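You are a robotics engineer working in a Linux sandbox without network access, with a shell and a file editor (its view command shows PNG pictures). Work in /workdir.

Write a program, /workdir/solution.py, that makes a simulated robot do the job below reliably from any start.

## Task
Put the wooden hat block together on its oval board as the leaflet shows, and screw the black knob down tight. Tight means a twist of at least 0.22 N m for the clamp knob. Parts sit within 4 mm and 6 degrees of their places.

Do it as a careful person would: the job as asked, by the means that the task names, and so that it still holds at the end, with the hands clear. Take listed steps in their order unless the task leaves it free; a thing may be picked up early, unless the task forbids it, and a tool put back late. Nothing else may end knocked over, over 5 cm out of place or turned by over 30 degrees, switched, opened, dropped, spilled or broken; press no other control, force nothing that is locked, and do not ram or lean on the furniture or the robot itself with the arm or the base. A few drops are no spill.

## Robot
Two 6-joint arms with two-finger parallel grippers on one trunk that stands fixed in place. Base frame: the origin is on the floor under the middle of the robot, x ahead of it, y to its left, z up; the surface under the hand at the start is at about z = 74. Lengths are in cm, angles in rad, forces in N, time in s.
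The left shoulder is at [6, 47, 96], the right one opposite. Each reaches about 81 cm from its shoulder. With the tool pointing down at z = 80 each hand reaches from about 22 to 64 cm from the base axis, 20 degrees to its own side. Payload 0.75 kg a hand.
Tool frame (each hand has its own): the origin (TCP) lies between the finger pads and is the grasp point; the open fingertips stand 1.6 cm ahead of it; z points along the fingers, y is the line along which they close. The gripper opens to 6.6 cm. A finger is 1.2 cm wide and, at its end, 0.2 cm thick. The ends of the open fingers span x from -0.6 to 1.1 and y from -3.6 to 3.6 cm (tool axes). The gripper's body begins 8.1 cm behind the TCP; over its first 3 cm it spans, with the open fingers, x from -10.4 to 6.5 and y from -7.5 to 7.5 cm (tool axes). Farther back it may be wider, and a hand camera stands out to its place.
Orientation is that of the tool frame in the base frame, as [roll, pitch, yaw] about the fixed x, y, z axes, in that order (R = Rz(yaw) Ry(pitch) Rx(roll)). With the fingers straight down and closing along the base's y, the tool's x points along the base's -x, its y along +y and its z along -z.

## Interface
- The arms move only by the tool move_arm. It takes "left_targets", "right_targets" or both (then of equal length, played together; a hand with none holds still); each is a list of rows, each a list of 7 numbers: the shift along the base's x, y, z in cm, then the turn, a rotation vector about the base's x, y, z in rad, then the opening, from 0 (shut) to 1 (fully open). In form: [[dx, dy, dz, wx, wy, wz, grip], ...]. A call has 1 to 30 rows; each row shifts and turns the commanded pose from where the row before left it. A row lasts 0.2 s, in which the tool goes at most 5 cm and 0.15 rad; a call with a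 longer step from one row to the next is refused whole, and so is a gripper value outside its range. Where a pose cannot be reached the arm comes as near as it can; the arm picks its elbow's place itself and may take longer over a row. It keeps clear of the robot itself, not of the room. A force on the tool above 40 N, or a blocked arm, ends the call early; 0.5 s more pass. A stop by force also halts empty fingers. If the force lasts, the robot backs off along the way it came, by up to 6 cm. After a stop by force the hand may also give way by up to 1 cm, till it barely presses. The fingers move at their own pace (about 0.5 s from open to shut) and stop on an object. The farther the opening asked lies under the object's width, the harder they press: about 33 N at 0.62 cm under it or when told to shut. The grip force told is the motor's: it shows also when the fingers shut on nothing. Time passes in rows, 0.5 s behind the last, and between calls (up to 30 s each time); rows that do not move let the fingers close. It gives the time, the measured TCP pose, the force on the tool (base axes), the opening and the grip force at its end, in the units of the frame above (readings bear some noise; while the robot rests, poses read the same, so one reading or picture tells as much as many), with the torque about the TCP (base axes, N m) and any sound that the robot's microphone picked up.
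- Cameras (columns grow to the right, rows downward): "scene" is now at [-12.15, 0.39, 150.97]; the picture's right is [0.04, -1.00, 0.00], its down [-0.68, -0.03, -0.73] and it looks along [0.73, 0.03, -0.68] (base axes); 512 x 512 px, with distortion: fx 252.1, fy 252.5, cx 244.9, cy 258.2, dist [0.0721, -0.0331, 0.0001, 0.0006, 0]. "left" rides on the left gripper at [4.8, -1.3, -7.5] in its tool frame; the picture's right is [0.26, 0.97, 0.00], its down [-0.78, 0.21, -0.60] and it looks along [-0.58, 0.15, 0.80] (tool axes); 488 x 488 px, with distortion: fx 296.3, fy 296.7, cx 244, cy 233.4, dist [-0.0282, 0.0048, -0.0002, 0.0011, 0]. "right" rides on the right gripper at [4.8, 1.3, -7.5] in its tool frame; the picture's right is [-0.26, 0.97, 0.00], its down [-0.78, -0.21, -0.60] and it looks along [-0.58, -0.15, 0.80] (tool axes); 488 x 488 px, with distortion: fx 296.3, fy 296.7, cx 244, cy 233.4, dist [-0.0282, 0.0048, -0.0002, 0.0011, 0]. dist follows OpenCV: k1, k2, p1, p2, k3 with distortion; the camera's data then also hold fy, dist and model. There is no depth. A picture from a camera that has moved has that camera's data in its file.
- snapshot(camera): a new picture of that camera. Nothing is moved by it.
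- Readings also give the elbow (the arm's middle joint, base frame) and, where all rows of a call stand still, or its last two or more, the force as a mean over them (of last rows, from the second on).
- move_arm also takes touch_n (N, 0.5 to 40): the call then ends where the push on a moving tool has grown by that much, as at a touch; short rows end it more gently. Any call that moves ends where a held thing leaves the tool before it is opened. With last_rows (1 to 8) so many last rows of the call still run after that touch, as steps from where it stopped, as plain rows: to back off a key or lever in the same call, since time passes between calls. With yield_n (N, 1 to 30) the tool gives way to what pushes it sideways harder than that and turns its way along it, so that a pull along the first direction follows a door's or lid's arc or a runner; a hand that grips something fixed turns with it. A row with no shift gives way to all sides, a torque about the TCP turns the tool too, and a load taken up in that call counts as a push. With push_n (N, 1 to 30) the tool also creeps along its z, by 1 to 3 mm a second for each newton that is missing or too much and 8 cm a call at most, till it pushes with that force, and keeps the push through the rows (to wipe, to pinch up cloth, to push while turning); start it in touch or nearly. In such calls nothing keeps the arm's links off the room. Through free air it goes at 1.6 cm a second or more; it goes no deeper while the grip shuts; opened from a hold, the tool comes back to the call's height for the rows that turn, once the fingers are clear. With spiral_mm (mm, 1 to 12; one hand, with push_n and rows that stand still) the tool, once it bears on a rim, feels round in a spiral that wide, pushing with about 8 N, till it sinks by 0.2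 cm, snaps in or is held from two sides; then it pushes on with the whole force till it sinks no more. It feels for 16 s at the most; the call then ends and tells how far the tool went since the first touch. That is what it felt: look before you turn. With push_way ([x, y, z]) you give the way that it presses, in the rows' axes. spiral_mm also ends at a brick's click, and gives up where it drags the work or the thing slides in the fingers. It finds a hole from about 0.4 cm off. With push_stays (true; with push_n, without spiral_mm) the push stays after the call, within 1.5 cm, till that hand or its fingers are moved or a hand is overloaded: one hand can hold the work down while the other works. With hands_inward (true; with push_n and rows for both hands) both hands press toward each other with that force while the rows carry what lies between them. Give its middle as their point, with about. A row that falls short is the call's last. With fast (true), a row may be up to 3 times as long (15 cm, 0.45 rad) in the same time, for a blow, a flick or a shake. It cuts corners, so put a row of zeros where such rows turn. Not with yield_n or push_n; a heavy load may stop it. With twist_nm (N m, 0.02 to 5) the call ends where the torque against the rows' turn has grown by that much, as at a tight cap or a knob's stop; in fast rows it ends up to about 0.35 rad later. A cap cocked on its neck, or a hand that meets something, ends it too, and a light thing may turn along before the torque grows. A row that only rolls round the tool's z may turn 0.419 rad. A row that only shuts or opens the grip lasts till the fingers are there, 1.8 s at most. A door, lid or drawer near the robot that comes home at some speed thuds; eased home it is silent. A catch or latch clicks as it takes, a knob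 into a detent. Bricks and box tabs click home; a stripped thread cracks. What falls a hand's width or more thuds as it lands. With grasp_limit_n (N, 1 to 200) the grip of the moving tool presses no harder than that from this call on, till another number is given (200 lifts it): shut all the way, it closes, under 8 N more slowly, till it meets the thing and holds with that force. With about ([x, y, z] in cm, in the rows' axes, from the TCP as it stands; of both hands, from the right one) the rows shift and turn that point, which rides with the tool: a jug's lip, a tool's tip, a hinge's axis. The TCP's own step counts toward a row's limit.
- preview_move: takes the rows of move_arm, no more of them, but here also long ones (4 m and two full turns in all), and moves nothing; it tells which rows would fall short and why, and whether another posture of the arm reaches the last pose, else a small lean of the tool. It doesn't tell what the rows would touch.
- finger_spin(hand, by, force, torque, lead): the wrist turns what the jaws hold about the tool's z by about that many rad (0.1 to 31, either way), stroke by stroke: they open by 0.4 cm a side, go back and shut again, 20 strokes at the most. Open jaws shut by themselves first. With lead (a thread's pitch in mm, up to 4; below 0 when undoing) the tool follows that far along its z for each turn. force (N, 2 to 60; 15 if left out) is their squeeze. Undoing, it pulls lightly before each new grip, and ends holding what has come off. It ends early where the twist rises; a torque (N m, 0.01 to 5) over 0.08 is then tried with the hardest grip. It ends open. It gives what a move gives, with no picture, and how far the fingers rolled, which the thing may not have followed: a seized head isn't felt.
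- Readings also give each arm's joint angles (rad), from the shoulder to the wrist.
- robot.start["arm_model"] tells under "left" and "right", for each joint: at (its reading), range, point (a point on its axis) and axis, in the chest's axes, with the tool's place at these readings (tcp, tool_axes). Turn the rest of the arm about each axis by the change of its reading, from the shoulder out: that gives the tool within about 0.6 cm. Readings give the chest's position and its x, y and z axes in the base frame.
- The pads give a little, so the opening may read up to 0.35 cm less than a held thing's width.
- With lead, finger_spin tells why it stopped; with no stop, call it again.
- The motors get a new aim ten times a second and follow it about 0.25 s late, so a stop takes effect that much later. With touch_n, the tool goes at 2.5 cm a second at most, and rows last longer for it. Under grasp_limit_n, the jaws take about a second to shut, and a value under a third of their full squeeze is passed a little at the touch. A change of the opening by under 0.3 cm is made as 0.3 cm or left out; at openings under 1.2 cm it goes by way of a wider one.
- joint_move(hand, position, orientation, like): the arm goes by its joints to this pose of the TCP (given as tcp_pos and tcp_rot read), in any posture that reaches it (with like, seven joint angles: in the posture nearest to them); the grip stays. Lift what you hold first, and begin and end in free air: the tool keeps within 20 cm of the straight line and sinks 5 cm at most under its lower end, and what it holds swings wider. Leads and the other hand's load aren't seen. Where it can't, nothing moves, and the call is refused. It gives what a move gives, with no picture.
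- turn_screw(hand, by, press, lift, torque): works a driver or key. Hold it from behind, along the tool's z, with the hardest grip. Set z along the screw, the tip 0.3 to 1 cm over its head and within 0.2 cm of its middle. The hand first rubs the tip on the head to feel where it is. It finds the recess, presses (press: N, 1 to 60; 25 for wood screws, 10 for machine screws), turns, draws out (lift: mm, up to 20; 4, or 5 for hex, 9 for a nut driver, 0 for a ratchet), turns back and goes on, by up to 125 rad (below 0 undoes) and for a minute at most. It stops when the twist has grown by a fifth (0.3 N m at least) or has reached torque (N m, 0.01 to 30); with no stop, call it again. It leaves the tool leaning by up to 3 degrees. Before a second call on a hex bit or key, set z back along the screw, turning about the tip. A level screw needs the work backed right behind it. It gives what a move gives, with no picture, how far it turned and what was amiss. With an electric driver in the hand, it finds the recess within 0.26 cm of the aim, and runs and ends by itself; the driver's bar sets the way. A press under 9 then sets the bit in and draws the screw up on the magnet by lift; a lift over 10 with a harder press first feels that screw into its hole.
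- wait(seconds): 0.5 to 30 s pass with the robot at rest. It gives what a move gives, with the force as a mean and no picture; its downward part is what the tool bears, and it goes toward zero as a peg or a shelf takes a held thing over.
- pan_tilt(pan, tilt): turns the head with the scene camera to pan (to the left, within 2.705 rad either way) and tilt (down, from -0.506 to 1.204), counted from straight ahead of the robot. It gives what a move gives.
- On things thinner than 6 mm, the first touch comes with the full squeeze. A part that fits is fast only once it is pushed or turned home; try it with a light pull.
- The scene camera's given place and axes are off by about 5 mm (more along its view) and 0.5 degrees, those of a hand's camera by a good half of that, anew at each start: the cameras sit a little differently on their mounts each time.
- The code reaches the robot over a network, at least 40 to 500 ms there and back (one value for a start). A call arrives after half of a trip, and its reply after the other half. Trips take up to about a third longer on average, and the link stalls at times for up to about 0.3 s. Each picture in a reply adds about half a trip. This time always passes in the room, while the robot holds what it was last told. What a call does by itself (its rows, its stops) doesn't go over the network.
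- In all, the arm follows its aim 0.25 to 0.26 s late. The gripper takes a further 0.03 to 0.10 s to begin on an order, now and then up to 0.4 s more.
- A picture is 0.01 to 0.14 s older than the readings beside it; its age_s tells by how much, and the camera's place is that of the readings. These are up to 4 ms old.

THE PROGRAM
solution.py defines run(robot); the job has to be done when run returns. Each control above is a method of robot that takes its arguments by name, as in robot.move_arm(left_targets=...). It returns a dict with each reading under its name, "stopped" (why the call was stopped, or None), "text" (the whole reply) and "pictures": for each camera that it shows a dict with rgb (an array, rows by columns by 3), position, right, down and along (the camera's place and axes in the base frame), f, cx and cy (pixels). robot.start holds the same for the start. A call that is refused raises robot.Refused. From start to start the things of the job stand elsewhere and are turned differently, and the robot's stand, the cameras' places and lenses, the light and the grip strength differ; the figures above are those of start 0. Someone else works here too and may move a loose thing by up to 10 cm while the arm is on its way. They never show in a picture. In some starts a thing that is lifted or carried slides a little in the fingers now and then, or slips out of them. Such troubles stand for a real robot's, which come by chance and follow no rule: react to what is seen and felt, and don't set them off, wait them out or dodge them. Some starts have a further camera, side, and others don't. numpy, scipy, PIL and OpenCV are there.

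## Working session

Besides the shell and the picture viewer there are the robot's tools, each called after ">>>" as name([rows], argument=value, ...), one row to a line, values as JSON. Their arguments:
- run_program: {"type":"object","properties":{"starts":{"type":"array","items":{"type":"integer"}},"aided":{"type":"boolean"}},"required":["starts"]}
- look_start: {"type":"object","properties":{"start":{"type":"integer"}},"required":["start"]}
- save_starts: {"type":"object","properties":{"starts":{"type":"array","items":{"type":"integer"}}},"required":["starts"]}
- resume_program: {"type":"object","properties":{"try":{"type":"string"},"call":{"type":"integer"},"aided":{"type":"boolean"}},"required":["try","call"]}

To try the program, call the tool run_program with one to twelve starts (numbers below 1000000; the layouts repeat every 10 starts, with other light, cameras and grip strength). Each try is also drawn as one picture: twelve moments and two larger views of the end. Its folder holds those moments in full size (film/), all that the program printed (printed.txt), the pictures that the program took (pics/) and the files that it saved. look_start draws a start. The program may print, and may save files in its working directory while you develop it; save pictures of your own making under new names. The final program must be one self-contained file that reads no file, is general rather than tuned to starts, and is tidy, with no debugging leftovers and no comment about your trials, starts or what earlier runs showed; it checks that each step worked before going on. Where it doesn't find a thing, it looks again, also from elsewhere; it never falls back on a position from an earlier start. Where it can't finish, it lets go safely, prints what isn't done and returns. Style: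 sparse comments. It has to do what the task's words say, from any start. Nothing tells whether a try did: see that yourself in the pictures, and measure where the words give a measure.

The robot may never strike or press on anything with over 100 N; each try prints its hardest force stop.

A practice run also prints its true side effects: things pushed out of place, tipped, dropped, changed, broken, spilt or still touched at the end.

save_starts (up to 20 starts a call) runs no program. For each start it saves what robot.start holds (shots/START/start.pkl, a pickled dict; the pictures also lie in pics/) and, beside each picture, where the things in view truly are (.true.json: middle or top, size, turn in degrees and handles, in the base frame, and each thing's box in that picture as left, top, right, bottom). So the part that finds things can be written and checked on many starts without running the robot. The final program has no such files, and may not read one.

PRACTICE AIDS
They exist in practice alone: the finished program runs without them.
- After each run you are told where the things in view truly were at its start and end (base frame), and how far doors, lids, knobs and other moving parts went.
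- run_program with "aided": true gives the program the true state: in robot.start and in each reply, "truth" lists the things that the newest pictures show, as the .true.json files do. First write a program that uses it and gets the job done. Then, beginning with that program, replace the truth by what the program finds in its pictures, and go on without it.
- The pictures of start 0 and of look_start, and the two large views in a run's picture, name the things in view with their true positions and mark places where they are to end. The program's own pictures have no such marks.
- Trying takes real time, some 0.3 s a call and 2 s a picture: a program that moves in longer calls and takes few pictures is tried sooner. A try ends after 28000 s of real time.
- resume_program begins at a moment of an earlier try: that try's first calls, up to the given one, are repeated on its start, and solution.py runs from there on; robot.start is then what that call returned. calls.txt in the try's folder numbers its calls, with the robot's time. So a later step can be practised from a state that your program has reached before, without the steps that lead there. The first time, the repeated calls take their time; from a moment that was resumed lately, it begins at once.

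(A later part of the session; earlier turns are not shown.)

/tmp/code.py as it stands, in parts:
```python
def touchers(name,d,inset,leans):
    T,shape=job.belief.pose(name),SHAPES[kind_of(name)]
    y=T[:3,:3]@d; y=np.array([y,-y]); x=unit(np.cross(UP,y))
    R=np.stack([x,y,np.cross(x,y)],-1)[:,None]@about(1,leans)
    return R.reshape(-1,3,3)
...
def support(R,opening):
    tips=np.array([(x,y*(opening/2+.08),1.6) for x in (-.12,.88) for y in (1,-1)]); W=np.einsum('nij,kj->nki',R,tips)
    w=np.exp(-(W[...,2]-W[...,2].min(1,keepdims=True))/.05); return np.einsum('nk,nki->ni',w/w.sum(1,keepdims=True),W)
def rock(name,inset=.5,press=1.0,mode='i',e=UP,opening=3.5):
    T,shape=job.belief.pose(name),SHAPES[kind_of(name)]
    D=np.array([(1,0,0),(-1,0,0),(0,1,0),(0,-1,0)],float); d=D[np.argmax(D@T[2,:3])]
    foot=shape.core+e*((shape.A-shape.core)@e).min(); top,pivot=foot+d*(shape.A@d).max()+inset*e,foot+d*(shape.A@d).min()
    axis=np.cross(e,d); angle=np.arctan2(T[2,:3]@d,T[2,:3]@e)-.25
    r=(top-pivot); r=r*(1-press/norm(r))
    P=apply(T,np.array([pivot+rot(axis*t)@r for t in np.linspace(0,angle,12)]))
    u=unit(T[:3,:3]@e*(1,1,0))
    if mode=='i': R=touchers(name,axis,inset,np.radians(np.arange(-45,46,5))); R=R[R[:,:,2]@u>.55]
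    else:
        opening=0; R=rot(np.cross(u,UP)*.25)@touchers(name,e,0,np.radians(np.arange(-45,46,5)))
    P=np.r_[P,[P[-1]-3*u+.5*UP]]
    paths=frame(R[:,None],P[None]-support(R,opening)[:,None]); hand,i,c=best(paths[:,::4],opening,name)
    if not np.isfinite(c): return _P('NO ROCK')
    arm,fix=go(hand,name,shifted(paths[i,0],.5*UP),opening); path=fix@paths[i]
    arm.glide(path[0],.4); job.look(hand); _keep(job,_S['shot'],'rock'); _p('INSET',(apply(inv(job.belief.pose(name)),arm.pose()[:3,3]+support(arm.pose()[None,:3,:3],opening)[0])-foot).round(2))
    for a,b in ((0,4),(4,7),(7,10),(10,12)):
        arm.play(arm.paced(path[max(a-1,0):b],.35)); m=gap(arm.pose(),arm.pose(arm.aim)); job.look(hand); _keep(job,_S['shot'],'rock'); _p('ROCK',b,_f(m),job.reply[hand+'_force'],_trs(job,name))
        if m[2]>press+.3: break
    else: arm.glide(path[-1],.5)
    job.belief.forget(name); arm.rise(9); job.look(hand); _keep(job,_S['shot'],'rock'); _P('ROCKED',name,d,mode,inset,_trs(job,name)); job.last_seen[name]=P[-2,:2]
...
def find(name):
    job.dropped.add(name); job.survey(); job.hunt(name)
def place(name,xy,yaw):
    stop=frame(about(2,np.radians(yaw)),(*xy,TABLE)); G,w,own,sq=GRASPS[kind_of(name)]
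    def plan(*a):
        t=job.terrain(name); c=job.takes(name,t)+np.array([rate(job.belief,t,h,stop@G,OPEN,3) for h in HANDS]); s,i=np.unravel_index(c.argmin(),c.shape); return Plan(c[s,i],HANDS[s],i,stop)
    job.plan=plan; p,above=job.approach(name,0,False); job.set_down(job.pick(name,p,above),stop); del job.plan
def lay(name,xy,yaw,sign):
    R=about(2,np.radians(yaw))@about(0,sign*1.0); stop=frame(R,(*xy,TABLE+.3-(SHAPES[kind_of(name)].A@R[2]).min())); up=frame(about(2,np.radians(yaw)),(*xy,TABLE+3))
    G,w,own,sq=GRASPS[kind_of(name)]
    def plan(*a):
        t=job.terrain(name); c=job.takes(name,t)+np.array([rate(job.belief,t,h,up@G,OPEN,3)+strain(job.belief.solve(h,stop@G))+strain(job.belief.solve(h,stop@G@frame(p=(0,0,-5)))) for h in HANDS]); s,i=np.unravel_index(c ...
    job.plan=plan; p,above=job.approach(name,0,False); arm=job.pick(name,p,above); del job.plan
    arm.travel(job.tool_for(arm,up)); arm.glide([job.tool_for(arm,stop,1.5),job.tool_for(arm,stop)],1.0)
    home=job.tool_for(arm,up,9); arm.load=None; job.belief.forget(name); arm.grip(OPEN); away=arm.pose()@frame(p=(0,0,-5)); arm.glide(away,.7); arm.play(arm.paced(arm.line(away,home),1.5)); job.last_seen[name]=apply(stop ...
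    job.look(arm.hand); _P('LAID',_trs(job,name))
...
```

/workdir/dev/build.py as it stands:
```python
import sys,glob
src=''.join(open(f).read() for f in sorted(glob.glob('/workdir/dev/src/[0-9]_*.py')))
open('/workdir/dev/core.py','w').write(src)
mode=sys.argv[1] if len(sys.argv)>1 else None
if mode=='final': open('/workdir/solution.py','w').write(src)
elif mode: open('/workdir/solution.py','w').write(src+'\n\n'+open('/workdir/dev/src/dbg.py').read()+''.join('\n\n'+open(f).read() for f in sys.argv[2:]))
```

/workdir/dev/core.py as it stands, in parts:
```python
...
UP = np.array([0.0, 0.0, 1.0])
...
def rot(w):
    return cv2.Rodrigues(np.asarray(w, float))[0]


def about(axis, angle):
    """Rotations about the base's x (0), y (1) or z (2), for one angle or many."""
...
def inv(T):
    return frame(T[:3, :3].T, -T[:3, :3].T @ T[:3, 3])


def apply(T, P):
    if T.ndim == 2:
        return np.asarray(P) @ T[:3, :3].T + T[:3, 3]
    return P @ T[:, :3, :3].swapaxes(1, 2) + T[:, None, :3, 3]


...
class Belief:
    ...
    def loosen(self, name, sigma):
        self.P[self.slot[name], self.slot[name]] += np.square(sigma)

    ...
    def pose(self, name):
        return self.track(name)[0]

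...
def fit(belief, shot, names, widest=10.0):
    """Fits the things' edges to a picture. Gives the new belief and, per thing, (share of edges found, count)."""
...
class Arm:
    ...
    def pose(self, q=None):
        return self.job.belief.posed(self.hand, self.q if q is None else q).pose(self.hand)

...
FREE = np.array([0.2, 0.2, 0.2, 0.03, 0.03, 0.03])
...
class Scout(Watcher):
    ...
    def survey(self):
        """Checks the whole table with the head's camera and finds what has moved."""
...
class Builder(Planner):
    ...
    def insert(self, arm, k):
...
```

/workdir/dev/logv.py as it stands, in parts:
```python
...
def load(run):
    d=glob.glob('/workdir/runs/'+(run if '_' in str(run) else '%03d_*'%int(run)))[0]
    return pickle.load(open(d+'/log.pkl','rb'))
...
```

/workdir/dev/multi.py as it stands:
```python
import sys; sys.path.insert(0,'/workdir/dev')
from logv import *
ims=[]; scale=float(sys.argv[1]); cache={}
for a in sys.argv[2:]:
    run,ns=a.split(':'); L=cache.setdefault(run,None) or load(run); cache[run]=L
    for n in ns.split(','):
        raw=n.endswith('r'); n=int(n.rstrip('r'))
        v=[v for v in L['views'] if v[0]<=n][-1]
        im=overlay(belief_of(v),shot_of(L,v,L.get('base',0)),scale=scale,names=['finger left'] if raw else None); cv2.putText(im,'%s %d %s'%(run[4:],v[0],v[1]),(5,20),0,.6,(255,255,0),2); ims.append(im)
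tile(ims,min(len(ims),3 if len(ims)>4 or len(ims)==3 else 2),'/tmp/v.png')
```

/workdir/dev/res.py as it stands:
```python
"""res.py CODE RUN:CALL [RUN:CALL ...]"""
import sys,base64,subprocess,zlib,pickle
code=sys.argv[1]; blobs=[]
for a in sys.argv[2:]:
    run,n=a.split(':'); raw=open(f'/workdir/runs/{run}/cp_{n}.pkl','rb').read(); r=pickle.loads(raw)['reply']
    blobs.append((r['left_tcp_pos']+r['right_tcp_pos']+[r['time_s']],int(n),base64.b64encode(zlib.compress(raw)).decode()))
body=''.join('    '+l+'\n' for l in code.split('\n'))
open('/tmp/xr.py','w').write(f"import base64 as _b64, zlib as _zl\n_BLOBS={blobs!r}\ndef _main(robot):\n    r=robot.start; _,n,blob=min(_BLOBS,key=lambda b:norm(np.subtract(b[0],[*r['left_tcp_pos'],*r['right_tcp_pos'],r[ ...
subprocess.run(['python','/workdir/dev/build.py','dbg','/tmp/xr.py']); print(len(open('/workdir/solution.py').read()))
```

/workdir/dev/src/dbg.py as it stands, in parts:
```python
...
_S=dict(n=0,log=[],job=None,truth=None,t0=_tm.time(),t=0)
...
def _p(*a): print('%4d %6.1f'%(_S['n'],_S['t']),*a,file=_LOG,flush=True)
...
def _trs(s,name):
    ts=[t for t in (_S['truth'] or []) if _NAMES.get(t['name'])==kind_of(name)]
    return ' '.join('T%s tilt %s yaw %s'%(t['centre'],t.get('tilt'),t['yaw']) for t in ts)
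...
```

```bash
cd /workdir/dev; python - <<'E'
s=open('/tmp/code.py').read()
s=s.replace("about(0,sign*1.0)","about(0,sign*1.12)")
head=s.split("job.survey()\nname=")[0]
head=head.replace("rot(np.cross(u,UP)*.25)@touchers(name,e,0,np.radians(np.arange(-45,46,5)))","rot(np.cross(u,UP)*.25)@touchers(name,e,0,np.radians(np.arange(-20,21,5)))")
tail='''job.survey()
name='side 2'
for yaw,sign,modes in ((20,-1,'ii'),(-160,1,'ii'),(-70,-1,'ii')):
    lay(name,(43,-25),yaw,sign); find(name)
    for inset in (.5,.3,.7):
        if name in job.dropped: rock(name,inset,mode=modes); find(name)
    if name in job.dropped: break
name='centre 1'
lay(name,(48,-46),90,1); find(name)
for inset in (.5,.3,.7):
    T=job.belief.pose(name)
    if name in job.dropped and abs(T[2,1])>.9: rock(name,inset,mode='ii',e=np.array([-1.,0,0])*np.sign(T[1,0])); find(name)
'''
open('/tmp/code.py','w').write(head+tail)
E
python res.py "$(cat /tmp/code.py)" 036_start22:141
```

```text
502778
```

>>> resume_program(try="036_start22", call=141, aided=true)

```text
start 22: the program ran to its end; ended at 488 s after 110 calls; force stops 0; side effects: hb key is still touched; picture: runs/043_start22/film.png
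truly, at the start (base frame, cm): block board middle [42.1, 6.5, 80.8], turned -177.0 degrees; long brim piece middle [30.0, 37.1, 75.1], turned -87.0 degrees; long brim piece middle [30.7, -24.6, 75.1], turned -87.0 degrees; short brim piece middle [41.6, 31.4, 75.1], turned 173.0 degrees; short brim piece middle [41.8, -21.8, 75.1], turned 176.0 degrees; crown side piece middle [57.0, 46.8, 78.6], turned 2.0 degrees; crown side piece middle [51.7, -27.1, 78.6], turned 94.0 degrees; crown end piece middle [54.1, 27.5, 78.2], turned -19.0 degrees; crown end piece middle [70.7, -25.9, 78.2], turned 12.0 degrees; centre block middle [45.2, -44.8, 78.2], turned -38.0 degrees; dark crease bar middle [54.3, 36.6, 75.0], turned 5.0 degrees; clamp knob middle [35.4, 53.5, 75.0], turned 75.0 degrees
truly, at the end (base frame, cm): block board middle [42.1, 6.5, 80.8], turned -177.0 degrees; long brim piece middle [41.5, 15.3, 76.9], turned -176.0 degrees; long brim piece middle [42.6, -2.2, 76.9], turned 4.0 degrees; short brim piece middle [52.8, 7.2, 76.9], turned 3.0 degrees; short brim piece middle [31.5, 6.0, 76.9], turned -176.0 degrees; crown side piece middle [57.0, 46.8, 78.6], turned 2.0 degrees; crown side piece middle [40.7, -20.2, 76.6], turned 20.0 degrees; crown end piece middle [54.1, 27.5, 78.2], turned -19.0 degrees; crown end piece middle [70.7, -25.9, 78.2], turned 12.0 degrees; centre block middle [47.4, -46.5, 80.8], turned -91.0 degrees; dark crease bar middle [54.3, 36.6, 75.0], turned 5.0 degrees; clamp knob middle [35.4, 53.5, 75.0], turned 75.0 degrees
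170 LAID T[57.0, 46.8, 78.6] tilt 0 yaw 2.0 T[40.6, -20.5, 76.6] tilt 90 yaw 20.0
172 HUNT side 2
191 ROCKED side 2 [ 0. -1.  0.] ii 0.5 T[57.0, 46.8, 78.6] tilt 0 yaw 2.0 T[40.7, -20.3, 76.6] tilt 90 yaw 20.0
193 HUNT side 2
212 ROCKED side 2 [ 0. -1.  0.] ii 0.3 T[57.0, 46.8, 78.6] tilt 0 yaw 2.0 T[40.7, -20.3, 76.6] tilt 90 yaw 20.0
214 HUNT side 2
232 ROCKED side 2 [ 0. -1.  0.] ii 0.7 T[57.0, 46.8, 78.6] tilt 0 yaw 2.0 T[40.7, -20.2, 76.6] tilt 90 yaw 20.0
234 HUNT side 2
Traceback (most recent call last):
  File "solution.py", line 2262, in run
    try: _main(_Rec(robot))
  File "solution.py", line 2351, in _main
    lay(name,(48,-46),90,1); find(name)
  File "solution.py", line 2340, in lay
    arm.travel(job.tool_for(arm,up)); arm.glide([job.tool_for(arm,stop,1.5),job.tool_for(arm,stop)],1.0)
  File "solution.py", line 956, in glide
    raise Trouble(f"the {self.hand} arm does not reach")
<run_path>.Trouble: the right arm does not reach

251 END t 488 real 184 cpu 23
```

```bash
cd /workdir/dev; grep -E "ROCK|INSET|BEST|NOTE" ../runs/043_start22/log.txt | sed 's/T\[57.0, 46.8, 78.6\] tilt 0 yaw 2.0//' | cut -c1-200; python multi.py 1.2 043_start22:184,186,188,205 2>&1 | tail -1
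```

```text
 174  356.8 BEST 0.30990313369757905 right [-0.084  0.226 -0.971]
 180  369.8 INSET [ 0.32 -2.64  0.48]
 182  371.7 ROCK 4 (0.16 0.09 0.17 | 0.0 -0.2 -0.4) [1.1, 0.0, 1.9]  T[40.7, -20.3, 76.6] tilt 90 yaw 20.0
 184  373.6 ROCK 7 (0.10 0.11 0.07 | 0.1 -0.0 -0.1) [0.0, -0.4, 2.1]  T[40.7, -20.3, 76.6] tilt 90 yaw 20.0
 186  375.6 ROCK 10 (0.13 0.07 0.20 | 0.1 -0.2 -0.2) [0.6, 0.8, 2.6]  T[40.7, -20.3, 76.6] tilt 90 yaw 20.0
 188  377.1 ROCK 12 (0.14 0.06 0.25 | -0.0 -0.4 -0.2) [1.4, 1.1, 2.3]  T[40.7, -20.3, 76.6] tilt 90 yaw 20.0
 191  382.0 ROCKED side 2 [ 0. -1.  0.] ii 0.5  T[40.7, -20.3, 76.6] tilt 90 yaw 20.0
 195  392.2 BEST 0.4009089112976152 right [-0.251  0.173 -0.952]
 201  407.3 INSET [ 0.21 -2.51  0.21]
 203  409.2 ROCK 4 (-0.09 0.00 -0.01 | -0.1 0.0 0.0) [1.4, 1.4, 2.7]  T[40.7, -20.3, 76.6] tilt 90 yaw 20.0
 205  411.2 ROCK 7 (-0.06 -0.03 -0.01 | -0.2 0.0 0.0) [0.2, 0.2, 2.9]  T[40.7, -20.3, 76.6] tilt 90 yaw 20.0
 207  413.1 ROCK 10 (-0.14 0.01 -0.04 | -0.2 -0.1 0.0) [1.7, 0.6, 3.1]  T[40.7, -20.3, 76.6] tilt 90 yaw 20.0
 209  414.6 ROCK 12 (-0.16 -0.13 -0.18 | -0.2 0.1 -0.2) [-1.0, 1.1, 2.5]  T[40.7, -20.3, 76.6] tilt 90 yaw 20.0
 212  419.6 ROCKED side 2 [ 0. -1.  0.] ii 0.3  T[40.7, -20.3, 76.6] tilt 90 yaw 20.0
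 216  427.7 BEST 0.5995168118280936 right [-0.344  0.178 -0.922]
 221  438.6 INSET [ 0.37 -2.62  0.45]
 223  440.6 ROCK 4 (-0.27 -0.07 -0.23 | -0.2 0.6 -0.1) [-5.1, -1.6, 2.3]  T[40.7, -20.2, 76.6] tilt 90 yaw 20.0
 225  442.5 ROCK 7 (-0.23 -0.06 -0.20 | -0.4 0.3 0.1) [-3.1, -0.8, 2.2]  T[40.7, -20.2, 76.6] tilt 90 yaw 20.0
 227  444.4 ROCK 10 (-0.40 -0.06 -0.22 | -0.5 0.7 0.1) [-5.7, -1.9, 2.6]  T[40.7, -20.2, 76.6] tilt 90 yaw 20.0
 229  446.0 ROCK 12 (-0.22 -0.02 -0.21 | -0.5 0.5 0.1) [-6.6, -1.8, 2.0]  T[40.7, -20.2, 76.6] tilt 90 yaw 20.0
 232  450.9 ROCKED side 2 [ 0. -1.  0.] ii 0.7  T[40.7, -20.2, 76.6] tilt 90 yaw 20.0
```

View /tmp/v.png

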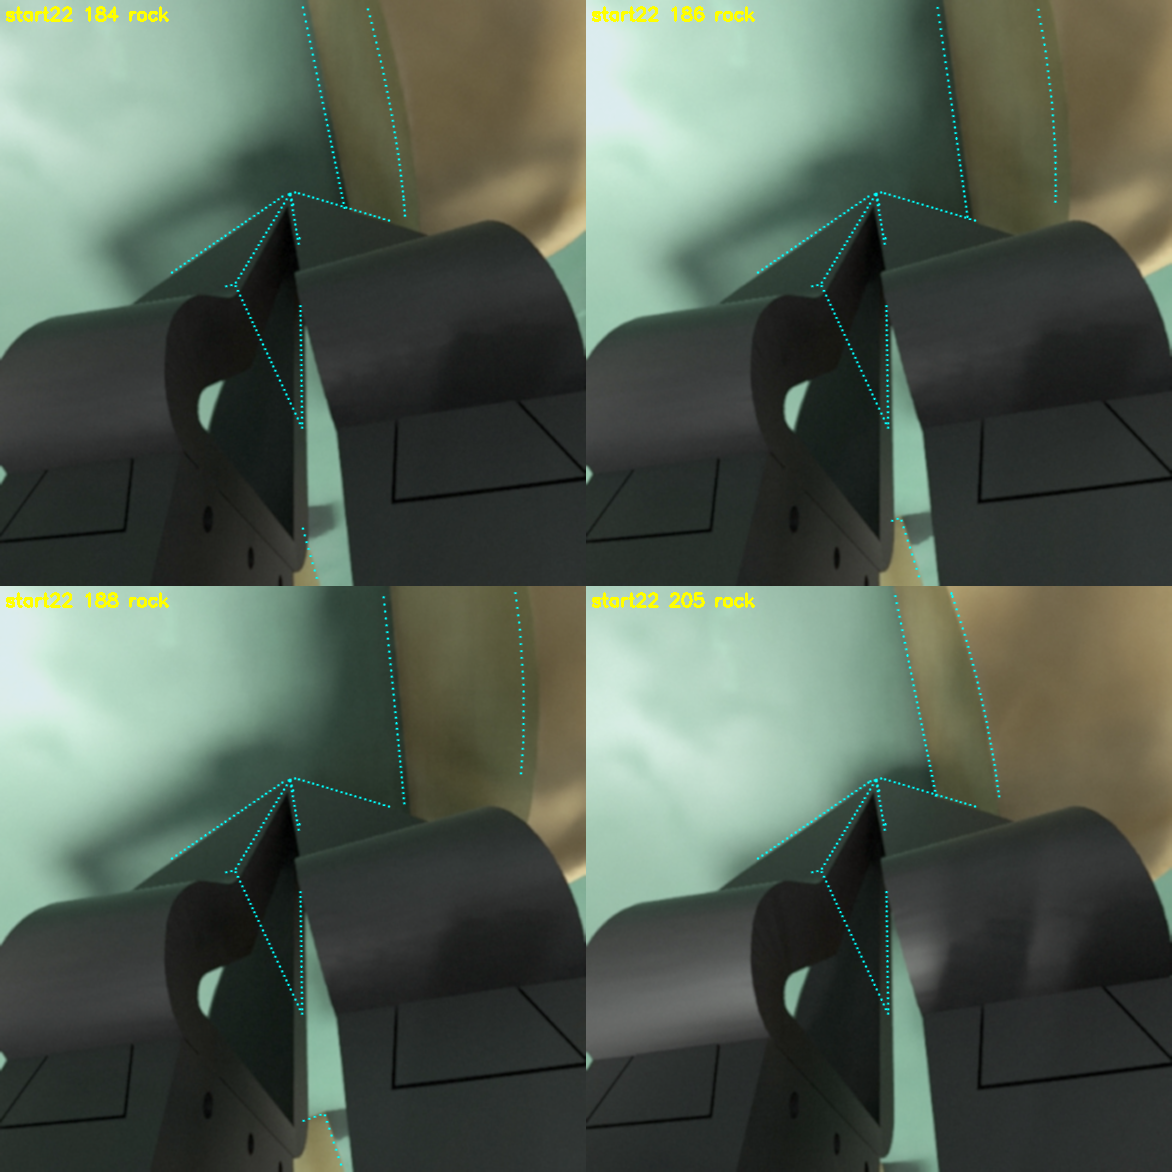

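```bash
cd /workdir/dev; python multi.py 1.2 043_start22:180,182,201,221 2>&1 | tail -1; python - <<'E'
import sys; sys.path.insert(0,'/workdir/dev')
from logv import *
L=load('043_start22'); b=L['base']
for n in list(range(176,183))+list(range(218,224)):
    c,k,r=L['log'][n-b]
    print(n,c,len(k.get('right_targets',[])),r.get('right_tcp_pos'),r.get('right_force'),r.get('right_grip_width'))
E
```

```text
176 snapshot 0 None None None
177 move_arm 13 [42.79, -24.69, 81.98] [-0.4, -0.7, 1.8] 0.0
178 move_arm 13 [42.53, -24.87, 81.32] [0.8, -0.2, 2.5] 0.0
179 move_arm 7 [42.69, -24.69, 80.53] [-2.7, -3.1, 19.3] 0.0
180 snapshot 0 None None None
181 move_arm 6 [43.03, -26.19, 79.44] [1.1, 0.0, 1.9] 0.0
182 snapshot 0 None None None
218 snapshot 0 None None None
219 move_arm 13 [42.53, -24.91, 80.93] [-1.6, -0.3, 1.4] 0.0
220 move_arm 7 [42.91, -25.03, 80.38] [-1.6, -5.0, 20.0] 0.0
221 snapshot 0 None None None
222 move_arm 6 [42.78, -26.37, 78.97] [-5.1, -1.6, 2.3] 0.0
223 snapshot 0 None None None
```

View /tmp/v.png

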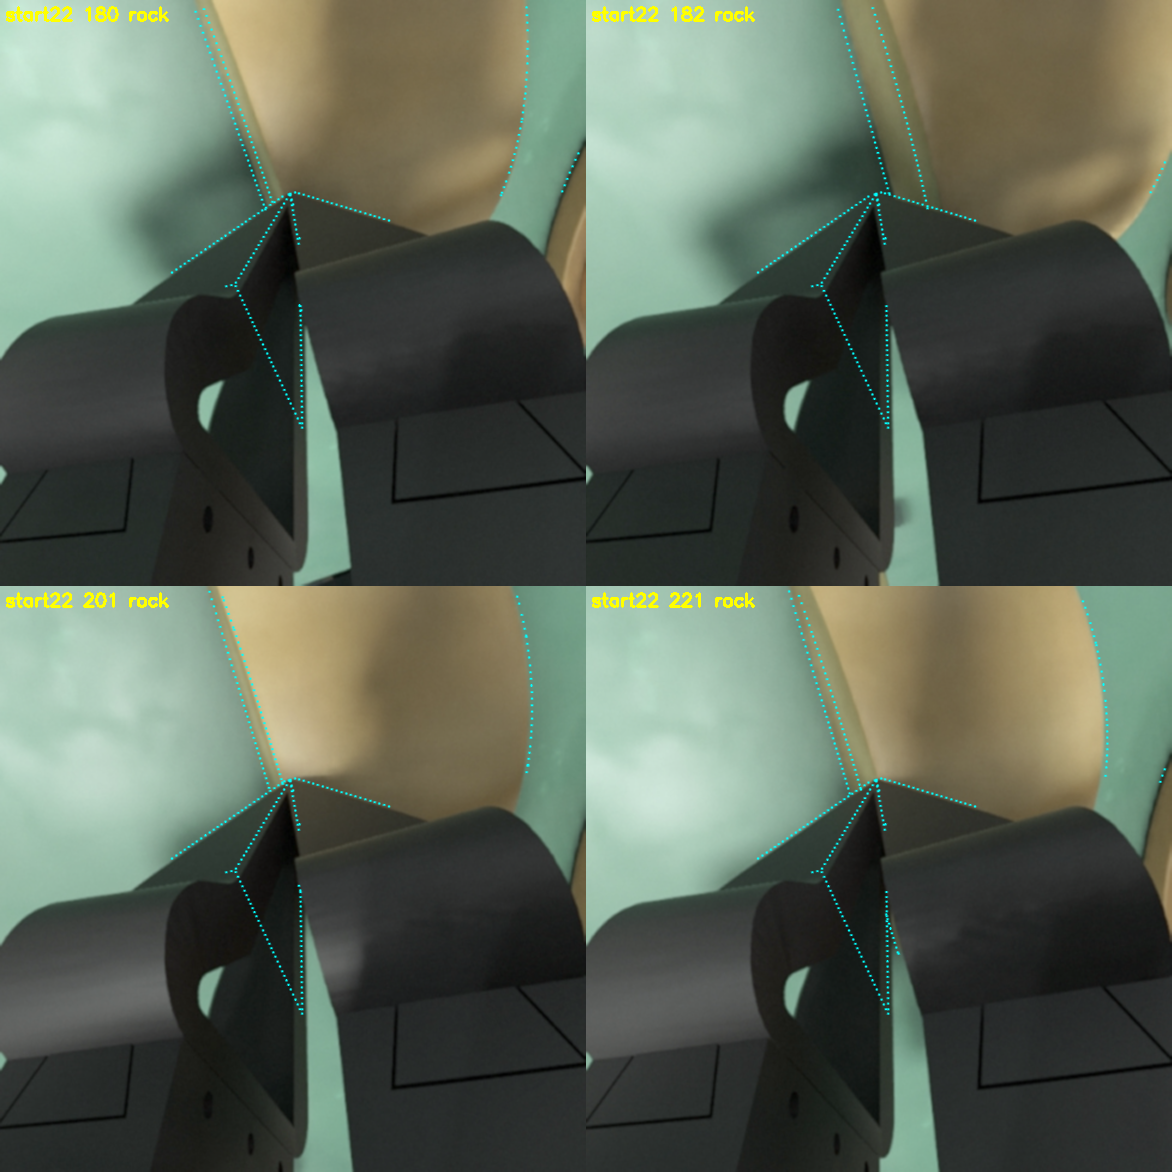

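```bash
cd /workdir/dev; python - <<'E'
s=open('/tmp/code.py').read()
s=s.replace("_p('INSET',(apply(inv(job.belief.pose(name)),arm.pose()[:3,3]+support(arm.pose()[None,:3,:3],opening)[0])-foot).round(2))","inset_now(arm,name,opening,foot)")
s=s.replace("def rock(name,",'''def inset_now(arm,name,opening,foot):
    b=copy.deepcopy(job.belief); b.loosen(name,FREE*(2,2,2,4,4,4)); b,sh=fit(b,_S['shot'],[name]); T=b.pose(arm.hand)
    _p('INSET',(apply(inv(b.pose(name)),T[:3,3]+support(T[None,:3,:3],opening)[0])-foot).round(2),sh); job.belief=b
def rock(name,''')
s=s.replace("for a,b in ((0,4),(4,7),(7,10),(10,12)):","for a,b in ((0,2),(2,3),(3,5),(5,7),(7,10),(10,12)):")
s=s.replace("_trs(job,name))\n        if m[2]>press+.3: break","_trs(job,name)); inset_now(arm,name,opening,foot)\n        if m[2]>press+.6: break")
s=s.replace("for inset in (.5,.3,.7):\n        if name in job.dropped: rock(name,inset,mode=modes)","for inset,press in ((1.0,1.0),(1.25,1.0),(.9,.6),(1.1,1.4)):\n        if name in job.dropped: rock(name,inset,press,mode=modes)")
s=s.replace("lay(name,(48,-46),90,1)","lay(name,(40,-44),90,1)").replace("for inset in (.5,.3,.7):\n    T=","for inset in (1.0,1.25,.8):\n    T=")
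open('/tmp/code.py','w').write(s)
E
tail -14 /tmp/code.py; python res.py "$(cat /tmp/code.py)" 036_start22:141
```

```text
    home=job.tool_for(arm,up,9); arm.load=None; job.belief.forget(name); arm.grip(OPEN); away=arm.pose()@frame(p=(0,0,-5)); arm.glide(away,.7); arm.play(arm.paced(arm.line(away,home),1.5)); job.last_seen[name]=apply(stop,5*UP)[:2]
    job.look(arm.hand); _P('LAID',_trs(job,name))
job.survey()
name='side 2'
for yaw,sign,modes in ((20,-1,'ii'),(-160,1,'ii'),(-70,-1,'ii')):
    lay(name,(43,-25),yaw,sign); find(name)
    for inset,press in ((1.0,1.0),(1.25,1.0),(.9,.6),(1.1,1.4)):
        if name in job.dropped: rock(name,inset,press,mode=modes); find(name)
    if name in job.dropped: break
name='centre 1'
lay(name,(40,-44),90,1); find(name)
for inset in (1.0,1.25,.8):
    T=job.belief.pose(name)
    if name in job.dropped and abs(T[2,1])>.9: rock(name,inset,mode='ii',e=np.array([-1.,0,0])*np.sign(T[1,0])); find(name)
503064
```

>>> resume_program(try="036_start22", call=141, aided=true)

```text
start 22: the program ran to its end; ended at 642 s after 227 calls; force stops 0; side effects: none; picture: runs/044_start22/film.png
truly, at the start (base frame, cm): block board middle [42.1, 6.5, 80.8], turned -177.0 degrees; long brim piece middle [30.0, 37.1, 75.1], turned -87.0 degrees; long brim piece middle [30.7, -24.6, 75.1], turned -87.0 degrees; short brim piece middle [41.6, 31.4, 75.1], turned 173.0 degrees; short brim piece middle [41.8, -21.8, 75.1], turned 176.0 degrees; crown side piece middle [57.0, 46.8, 78.6], turned 2.0 degrees; crown side piece middle [51.7, -27.1, 78.6], turned 94.0 degrees; crown end piece middle [54.1, 27.5, 78.2], turned -19.0 degrees; crown end piece middle [70.7, -25.9, 78.2], turned 12.0 degrees; centre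 block middle [45.2, -44.8, 78.2], turned -38.0 degrees; dark crease bar middle [54.3, 36.6, 75.0], turned 5.0 degrees; clamp knob middle [35.4, 53.5, 75.0], turned 75.0 degrees
truly, at the end (base frame, cm): block board middle [42.1, 6.5, 80.8], turned -177.0 degrees; long brim piece middle [41.5, 15.3, 76.9], turned -176.0 degrees; long brim piece middle [42.6, -2.2, 76.9], turned 4.0 degrees; short brim piece middle [52.8, 7.2, 76.9], turned 3.0 degrees; short brim piece middle [31.5, 6.0, 76.9], turned -176.0 degrees; crown side piece middle [57.0, 46.8, 78.6], turned 2.0 degrees; crown side piece middle [42.8, -20.4, 76.6], turned 21.0 degrees; crown end piece middle [54.1, 27.5, 78.2], turned -19.0 degrees; crown end piece middle [70.7, -25.9, 78.2], turned 12.0 degrees; centre block middle [40.2, -50.5, 76.4], turned -111.0 degrees; dark crease bar middle [54.3, 36.6, 75.0], turned 5.0 degrees; clamp knob middle [35.4, 53.5, 75.0], turned 75.0 degrees
171 LAID T[57.0, 46.8, 78.6] tilt 0 yaw 2.0 T[41.5, -19.8, 76.6] tilt 90 yaw 22.0
173 HUNT side 2
196 ROCKED side 2 [ 0. -1.  0.] ii 1.0 T[57.0, 46.8, 78.6] tilt 0 yaw 2.0 T[41.8, -20.4, 76.6] tilt 90 yaw 23.0
198 HUNT side 2
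220 ROCKED side 2 [ 0. -1.  0.] ii 1.25 T[57.0, 46.8, 78.6] tilt 0 yaw 2.0 T[42.6, -20.7, 76.6] tilt 90 yaw 17.0
222 HUNT side 2
244 ROCKED side 2 [ 0. -1.  0.] ii 0.9 T[57.0, 46.8, 78.6] tilt 0 yaw 2.0 T[42.7, -20.6, 76.6] tilt 90 yaw 17.0
246 HUNT side 2
268 ROCKED side 2 [ 0. -1.  0.] ii 1.1 T[57.0, 46.8, 78.6] tilt 0 yaw 2.0 T[42.8, -20.4, 76.6] tilt 90 yaw 21.0
270 HUNT side 2
292 LAID T[42.0, -45.3, 76.4] tilt 90 yaw -112.0
294 HUNT centre 1
316 ROCKED centre 1 [0. 1. 0.] ii 1.0 T[41.7, -47.2, 76.4] tilt 90 yaw -110.0
318 HUNT centre 1
340 ROCKED centre 1 [0. 1. 0.] ii 1.25 T[40.7, -49.3, 76.4] tilt 90 yaw -111.0
342 HUNT centre 1
364 ROCKED centre 1 [0. 1. 0.] ii 0.8 T[40.2, -50.5, 76.4] tilt 90 yaw -111.0
366 HUNT centre 1
368 END t 642 real 354 cpu 39
```

```bash
cd /workdir/dev; grep -E "ROCK|INSET|BEST|NOTE" ../runs/044_start22/log.txt | sed 's/T\[57.0, 46.8, 78.6\] tilt 0 yaw 2.0//; s/np.float64//g' | cut -c1-150
```

```text
 175  358.2 BEST 0.31404003777279643 right [-0.089  0.226 -0.97 ]
 181  371.4 INSET [ 0.2  -2.72  1.08] {'side 2': ((1.0), (71.6))}
 183  372.7 ROCK 2 (-0.03 0.79 0.99 | 0.8 -0.4 0.5) [-4.9, 0.1, 12.0]  T[41.8, -19.6, 76.6] tilt 90 yaw 22.0
 183  372.7 INSET [ 0.15 -2.71  1.09] {'side 2': ((1.0), (57.0))}
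 185  374.1 ROCK 3 (-0.23 1.25 1.00 | 1.0 -0.5 1.0) [-3.1, 3.0, 8.8]  T[41.8, -19.6, 76.6] tilt 90 yaw 22.0
 185  374.1 INSET [ 0.1  -2.7   1.09] {'side 2': ((1.0), (57.0))}
 187  375.7 ROCK 5 (-0.33 1.71 1.20 | 1.5 -0.5 1.2) [-0.4, 4.9, 16.7]  T[41.9, -19.9, 76.7] tilt 89 yaw 23.0
 187  375.7 INSET [ 0.16 -2.62  0.77] {'side 2': ((1.0), (69.6))}
 189  377.2 ROCK 7 (0.53 -0.43 0.44 | 0.5 0.0 -0.9) [1.7, 0.1, 5.5]  T[42.6, -22.0, 79.1] tilt 44 yaw 24.0
 189  377.2 INSET [ 0.07 -1.67 -2.22] {'side 2': ((0.0), (43.8))}
 191  379.2 ROCK 10 (0.13 0.14 0.28 | 0.1 -0.1 0.0) [1.7, 1.1, 2.1]  T[41.8, -20.4, 76.6] tilt 90 yaw 23.0
 191  379.2 INSET [-0.11 -0.37 -2.68] {'side 2': ((0.9987747939742023), (43.6))}
 193  380.8 ROCK 12 (0.08 0.06 0.25 | 0.0 -0.1 -0.1) [1.8, 0.4, 2.6]  T[41.8, -20.4, 76.6] tilt 90 yaw 23.0
 193  380.8 INSET [-0.23  0.54 -3.27] {'side 2': ((0.9790671495102942), (41.400000000000006))}
 196  385.7 ROCKED side 2 [ 0. -1.  0.] ii 1.0  T[41.8, -20.4, 76.6] tilt 90 yaw 23.0
 200  393.8 BEST 0.31485883258224967 right [-0.095  0.224 -0.97 ]
 205  403.6 INSET [ 0.14 -2.72  1.15] {'side 2': ((1.0), (72.0))}
 207  404.9 ROCK 2 (-0.02 0.68 0.99 | 1.1 -0.4 0.0) [-2.0, 1.6, 9.2]  T[41.9, -20.3, 76.6] tilt 90 yaw 23.0
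 207  404.9 INSET [ 0.12 -2.73  1.18] {'side 2': ((1.0), (72.0))}
 209  406.3 ROCK 3 (-0.23 1.14 0.98 | 1.1 -0.5 0.6) [-0.7, 3.9, 8.1]  T[41.9, -20.3, 76.6] tilt 90 yaw 23.0
 209  406.3 INSET [ 0.07 -2.71  1.18] {'side 2': ((1.0), (60.0))}
 211  408.1 ROCK 5 (-0.37 1.46 1.16 | 1.2 -0.5 0.8) [-5.6, 2.2, 17.5]  T[42.2, -20.7, 76.9] tilt 87 yaw 23.0
 211  408.1 INSET [ 0.04 -2.7   0.95] {'side 2': ((1.0), (68.6))}
 213  409.8 ROCK 7 (0.22 -0.43 0.25 | 0.1 0.3 -0.4) [-0.3, -1.2, 4.3]  T[43.2, -22.4, 79.1] tilt 43 yaw 16.0
 213  409.8 INSET [-0.14 -1.41 -2.  ] {'side 2': ((0.025462318289647852), (44.199999999999996))}
 215  411.8 ROCK 10 (0.08 0.11 0.28 | 0.1 -0.3 0.2) [0.0, 0.3, 2.5]  T[42.6, -20.7, 76.6] tilt 90 yaw 17.0
 215  411.8 INSET [ 0.08 -0.53 -2.79] {'side 2': ((1.0), (41.8))}
 217  413.6 ROCK 12 (-0.01 0.01 0.15 | 0.0 -0.0 0.2) [-2.5, 0.0, 1.9]  T[42.6, -20.7, 76.6] tilt 90 yaw 17.0
 217  413.6 INSET [ 0.04  0.47 -3.41] {'side 2': ((0.9757668460270575), (41.0))}
 220  418.5 ROCKED side 2 [ 0. -1.  0.] ii 1.25  T[42.6, -20.7, 76.6] tilt 90 yaw 17.0
 224  426.7 BEST 0.3657199746817926 right [-0.078  0.25  -0.965]
 229  436.4 INSET [ 0.28 -2.83  1.06] {'side 2': ((1.0), (70.6))}
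 231  437.8 ROCK 2 (0.06 0.81 0.69 | 0.9 -0.6 0.2) [0.8, 3.3, 8.0]  T[42.7, -20.6, 76.6] tilt 90 yaw 17.0
 231  437.8 INSET [ 0.23 -2.83  1.09] {'side 2': ((1.0), (69.6))}
 233  439.2 ROCK 3 (-0.10 1.01 0.73 | 0.9 -0.4 0.5) [1.0, 4.4, 5.2]  T[42.7, -20.6, 76.6] tilt 90 yaw 17.0
 233  439.2 INSET [ 0.14 -2.95  0.91] {'side 2': ((1.0), (70.19999999999999))}
 235  440.9 ROCK 5 (-0.12 0.12 0.01 | 0.1 0.3 0.1) [-0.6, 0.3, 1.5]  T[42.7, -20.6, 76.6] tilt 90 yaw 17.0
 235  440.9 INSET [-0.   -2.19 -1.12] {'side 2': ((0.7400770280555234), (43.8))}
 237  442.7 ROCK 7 (-0.09 0.06 -0.01 | 0.1 0.3 0.2) [-1.1, 0.0, 2.4]  T[42.7, -20.6, 76.6] tilt 90 yaw 17.0
 237  442.7 INSET [-0.15 -1.42 -2.66] {'side 2': ((0.9999724673888701), (43.0))}
 239  444.7 ROCK 10 (0.06 0.09 0.18 | 0.3 -0.2 -0.1) [0.9, 0.3, 2.5]  T[42.7, -20.6, 76.6] tilt 90 yaw 17.0
 239  444.7 INSET [-0.04 -0.38 -3.87] {'side 2': ((0.9989361770248003), (41.400000000000006))}
 241  446.4 ROCK 12 (0.01 0.06 0.13 | 0.1 -0.2 -0.1) [0.0, 0.1, 2.2]  T[42.7, -20.6, 76.6] tilt 90 yaw 17.0
 241  446.4 INSET [-0.06  0.6  -4.46] {'side 2': ((0.9946493861893027), (37.8))}
 244  451.4 ROCKED side 2 [ 0. -1.  0.] ii 0.9  T[42.7, -20.6, 76.6] tilt 90 yaw 17.0
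 248  459.5 BEST 0.3325822719397823 right [-0.074  0.239 -0.968]
 253  470.1 INSET [ 0.49 -2.77  0.98] {'side 2': ((1.0), (68.6))}
 255  471.5 ROCK 2 (0.31 0.73 1.36 | 1.4 -1.0 0.1) [-0.1, 0.6, 18.6]  T[43.0, -20.4, 76.6] tilt 90 yaw 17.0
 255  471.5 INSET [ 0.48 -2.81  1.02] {'side 2': ((1.0), (73.6))}
 257  472.9 ROCK 3 (0.16 1.18 1.38 | 1.4 -1.0 0.3) [3.9, 4.8, 11.7]  T[43.0, -20.4, 76.6] tilt 90 yaw 17.0
 257  472.9 INSET [ 0.44 -2.82  1.03] {'side 2': ((1.0), (70.6))}
 259  474.5 ROCK 5 (-0.02 1.79 1.59 | 1.5 -1.2 0.7) [-0.9, 4.2, 16.9]  T[43.1, -20.5, 76.9] tilt 87 yaw 17.0
 259  474.5 INSET [ 0.45 -2.73  0.87] {'side 2': ((1.0), (69.19999999999999))}
 261  476.0 ROCK 7 (0.46 -0.32 0.29 | 0.5 -0.0 -0.9) [1.8, 0.5, 3.2]  T[43.6, -22.7, 79.2] tilt 39 yaw 20.0
 261  476.0 INSET [ 0.37 -1.33 -2.23] {'side 2': ((0.0005029172923915391), (44.4))}
 263  478.0 ROCK 10 (0.20 0.05 0.21 | 0.1 -0.1 -0.1) [1.4, 0.2, 3.1]  T[42.8, -20.4, 76.6] tilt 90 yaw 21.0
 263  478.0 INSET [-0.2  -0.03 -3.23] {'side 2': ((1.0), (42.8))}
 265  479.6 ROCK 12 (0.13 0.06 0.16 | 0.0 -0.1 -0.2) [1.6, 1.1, 3.5]  T[42.8, -20.4, 76.6] tilt 90 yaw 21.0
 265  479.6 INSET [-0.44  0.81 -3.71] {'side 2': ((0.9946997326390419), (41.0))}
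 268  484.5 ROCKED side 2 [ 0. -1.  0.] ii 1.1  T[42.8, -20.4, 76.6] tilt 90 yaw 21.0
 296  548.4 BEST 0.3244651312625824 right [-0.092 -0.229 -0.969]
 301  559.0 INSET [-0.83  2.44 -0.09] {'centre 1': ((0.9111323620800293), (135.2))}
 303  560.4 ROCK 2 (-0.08 -0.46 0.88 | -0.3 0.1 0.1) [-11.0, -3.8, 20.0] T[42.1, -45.3, 76.4] tilt 90 yaw -112.0
 303  560.4 INSET [-0.85  2.45 -0.02] {'centre 1': ((0.9566574905955386), (115.6))}
 305  561.7 ROCK 3 (0.21 -0.15 0.95 | -0.2 -0.5 0.5) [-6.1, -2.3, 20.5] T[42.5, -44.8, 77.0] tilt 90 yaw -112.0
 305  561.7 INSET [-0.28  2.    0.  ] {'centre 1': ((0.8113749524769273), (131.2))}
 307  563.3 ROCK 5 (0.52 0.73 0.80 | 0.5 -1.1 0.9) [-0.7, 1.0, 12.8] T[43.0, -43.6, 78.0] tilt 90 yaw -112.0
 307  563.3 INSET [ 1.69  1.64 -0.13] {'centre 1': ((0.5295566502463054), (81.2))}
 309  564.8 ROCK 7 (-0.29 -0.11 -0.12 | 0.0 0.8 -0.1) [-6.6, -2.3, 1.8] T[41.6, -47.2, 76.4] tilt 90 yaw -110.0
 309  564.8 INSET [ 1.34  0.89 -0.2 ] {'centre 1': ((0.3829743273510109), (69.8))}
 311  566.8 ROCK 10 (-0.16 -0.04 -0.16 | 0.1 0.5 -0.2) [-0.2, -1.3, 1.4] T[41.7, -47.2, 76.4] tilt 90 yaw -110.0
 311  566.8 INSET [ 2.72  0.84 -0.18] {'centre 1': ((0.32363108780787975), (62.199999999999996))}
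 313  568.3 ROCK 12 (-0.22 -0.08 -0.17 | 0.1 0.7 -0.2) [-5.3, -2.1, 2.3] T[41.7, -47.2, 76.4] tilt 90 yaw -110.0
 313  568.3 INSET [ 3.75  1.64 -0.1 ] {'centre 1': ((0.7939641917500121), (52.4))}
 316  573.3 ROCKED centre 1 [0. 1. 0.] ii 1.0 T[41.7, -47.2, 76.4] tilt 90 yaw -110.0
 320  580.0 BEST 0.2927151695756929 right [-0.077 -0.22  -0.972]
 325  589.7 INSET [-1.01  2.47 -0.13] {'centre 1': ((0.964679175795886), (136.60000000000002))}
 327  591.0 ROCK 2 (0.01 -0.46 0.83 | -0.4 -0.1 0.5) [-10.9, -3.3, 22.0] T[41.8, -47.2, 76.4] tilt 90 yaw -110.0
 327  591.0 INSET [-1.02  2.45  0.  ] {'centre 1': ((0.9388081186030758), (134.0))}
 329  592.4 ROCK 3 (0.06 -0.80 0.81 | -0.5 -0.1 0.2) [-8.8, -4.4, 20.9] T[42.0, -47.1, 76.4] tilt 90 yaw -110.0
 329  592.4 INSET [-1.01  2.44  0.  ] {'centre 1': ((0.9374721425144089), (137.0))}
 331  594.0 ROCK 5 (0.35 -0.14 1.03 | -0.1 -0.8 0.6) [-2.7, -1.5, 18.0] T[42.5, -46.1, 77.5] tilt 90 yaw -110.0
 331  594.0 INSET [-0.11  1.09 -0.14] {'centre 1': ((0.806557055504975), (112.2))}
 333  595.5 ROCK 7 (-0.01 0.15 0.16 | 0.2 0.1 0.1) [-1.2, -0.5, 3.2] T[42.3, -45.8, 78.4] tilt 90 yaw -107.0
 333  595.5 INSET [ 0.37 -0.58 -0.08] {'centre 1': ((0.6832234986401928), (90.20000000000002))}
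 335  597.5 ROCK 10 (-0.27 -0.16 -0.11 | -0.1 0.8 -0.2) [-5.4, -2.3, 1.1] T[40.7, -49.3, 76.4] tilt 90 yaw -111.0
 335  597.5 INSET [ 1.13 -1.85 -0.05] {'centre 1': ((0.2785070569863769), (68.39999999999999))}
 337  599.0 ROCK 12 (-0.31 -0.07 -0.12 | 0.1 0.6 -0.2) [-6.0, -1.6, 2.4] T[40.7, -49.3, 76.4] tilt 90 yaw -111.0
 337  599.0 INSET [ 1.76 -2.8   0.02] {'centre 1': ((0.34034346381333475), (57.0))}
 340  604.0 ROCKED centre 1 [0. 1. 0.] ii 1.25 T[40.7, -49.3, 76.4] tilt 90 yaw -111.0
 344  610.7 BEST 0.3335992252190971 right [-0.089 -0.232 -0.968]
 349  621.0 INSET [-0.59  2.45  0.25] {'centre 1': ((0.9917651924259656), (111.80000000000001))}
 351  622.4 ROCK 2 (-0.09 -0.45 0.92 | -0.1 -0.4 -0.0) [-11.2, -2.3, 21.8] T[40.7, -49.3, 76.4] tilt 90 yaw -111.0
 351  622.4 INSET [-0.59  2.46  0.26] {'centre 1': ((0.9874800507239471), (111.80000000000001))}
 353  623.7 ROCK 3 (0.23 0.36 0.97 | 0.3 -0.7 0.5) [-4.7, 1.0, 17.8] T[41.0, -48.6, 77.4] tilt 90 yaw -111.0
 353  623.7 INSET [0.32 1.74 0.22] {'centre 1': ((0.8762086918923296), (101.19999999999999))}
 355  625.3 ROCK 5 (-0.03 0.36 0.18 | 0.3 0.0 0.5) [-1.7, -0.2, 2.6] T[41.0, -48.2, 78.4] tilt 90 yaw -111.0
 355  625.3 INSET [0.77 0.15 0.22] {'centre 1': ((0.6320541760722348), (88.6))}
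 357  626.9 ROCK 7 (-0.36 -0.04 -0.12 | 0.1 0.8 -0.0) [-5.7, -1.7, 1.3] T[40.2, -50.5, 76.4] tilt 90 yaw -111.0
 357  626.9 INSET [ 1.38 -0.97 -0.09] {'centre 1': ((0.5778775300578292), (72.39999999999999))}
 359  628.7 ROCK 10 (-0.32 -0.02 -0.06 | 0.3 0.8 -0.2) [-4.5, -0.5, 2.0] T[40.2, -50.5, 76.4] tilt 90 yaw -111.0
 359  628.7 INSET [ 3.51 -0.61 -0.12] {'centre 1': ((0.9880803886974203), (59.599999999999994))}
 361  630.3 ROCK 12 (-0.36 -0.04 -0.04 | 0.1 0.7 -0.3) [-5.5, -2.0, 2.7] T[40.2, -50.5, 76.4] tilt 90 yaw -111.0
 361  630.3 INSET [ 4.07 -1.12 -0.1 ] {'centre 1': ((0.9967545603141263), (53.400000000000006))}
 364  635.2 ROCKED centre 1 [0. 1. 0.] ii 0.8 T[40.2, -50.5, 76.4] tilt 90 yaw -111.0
```

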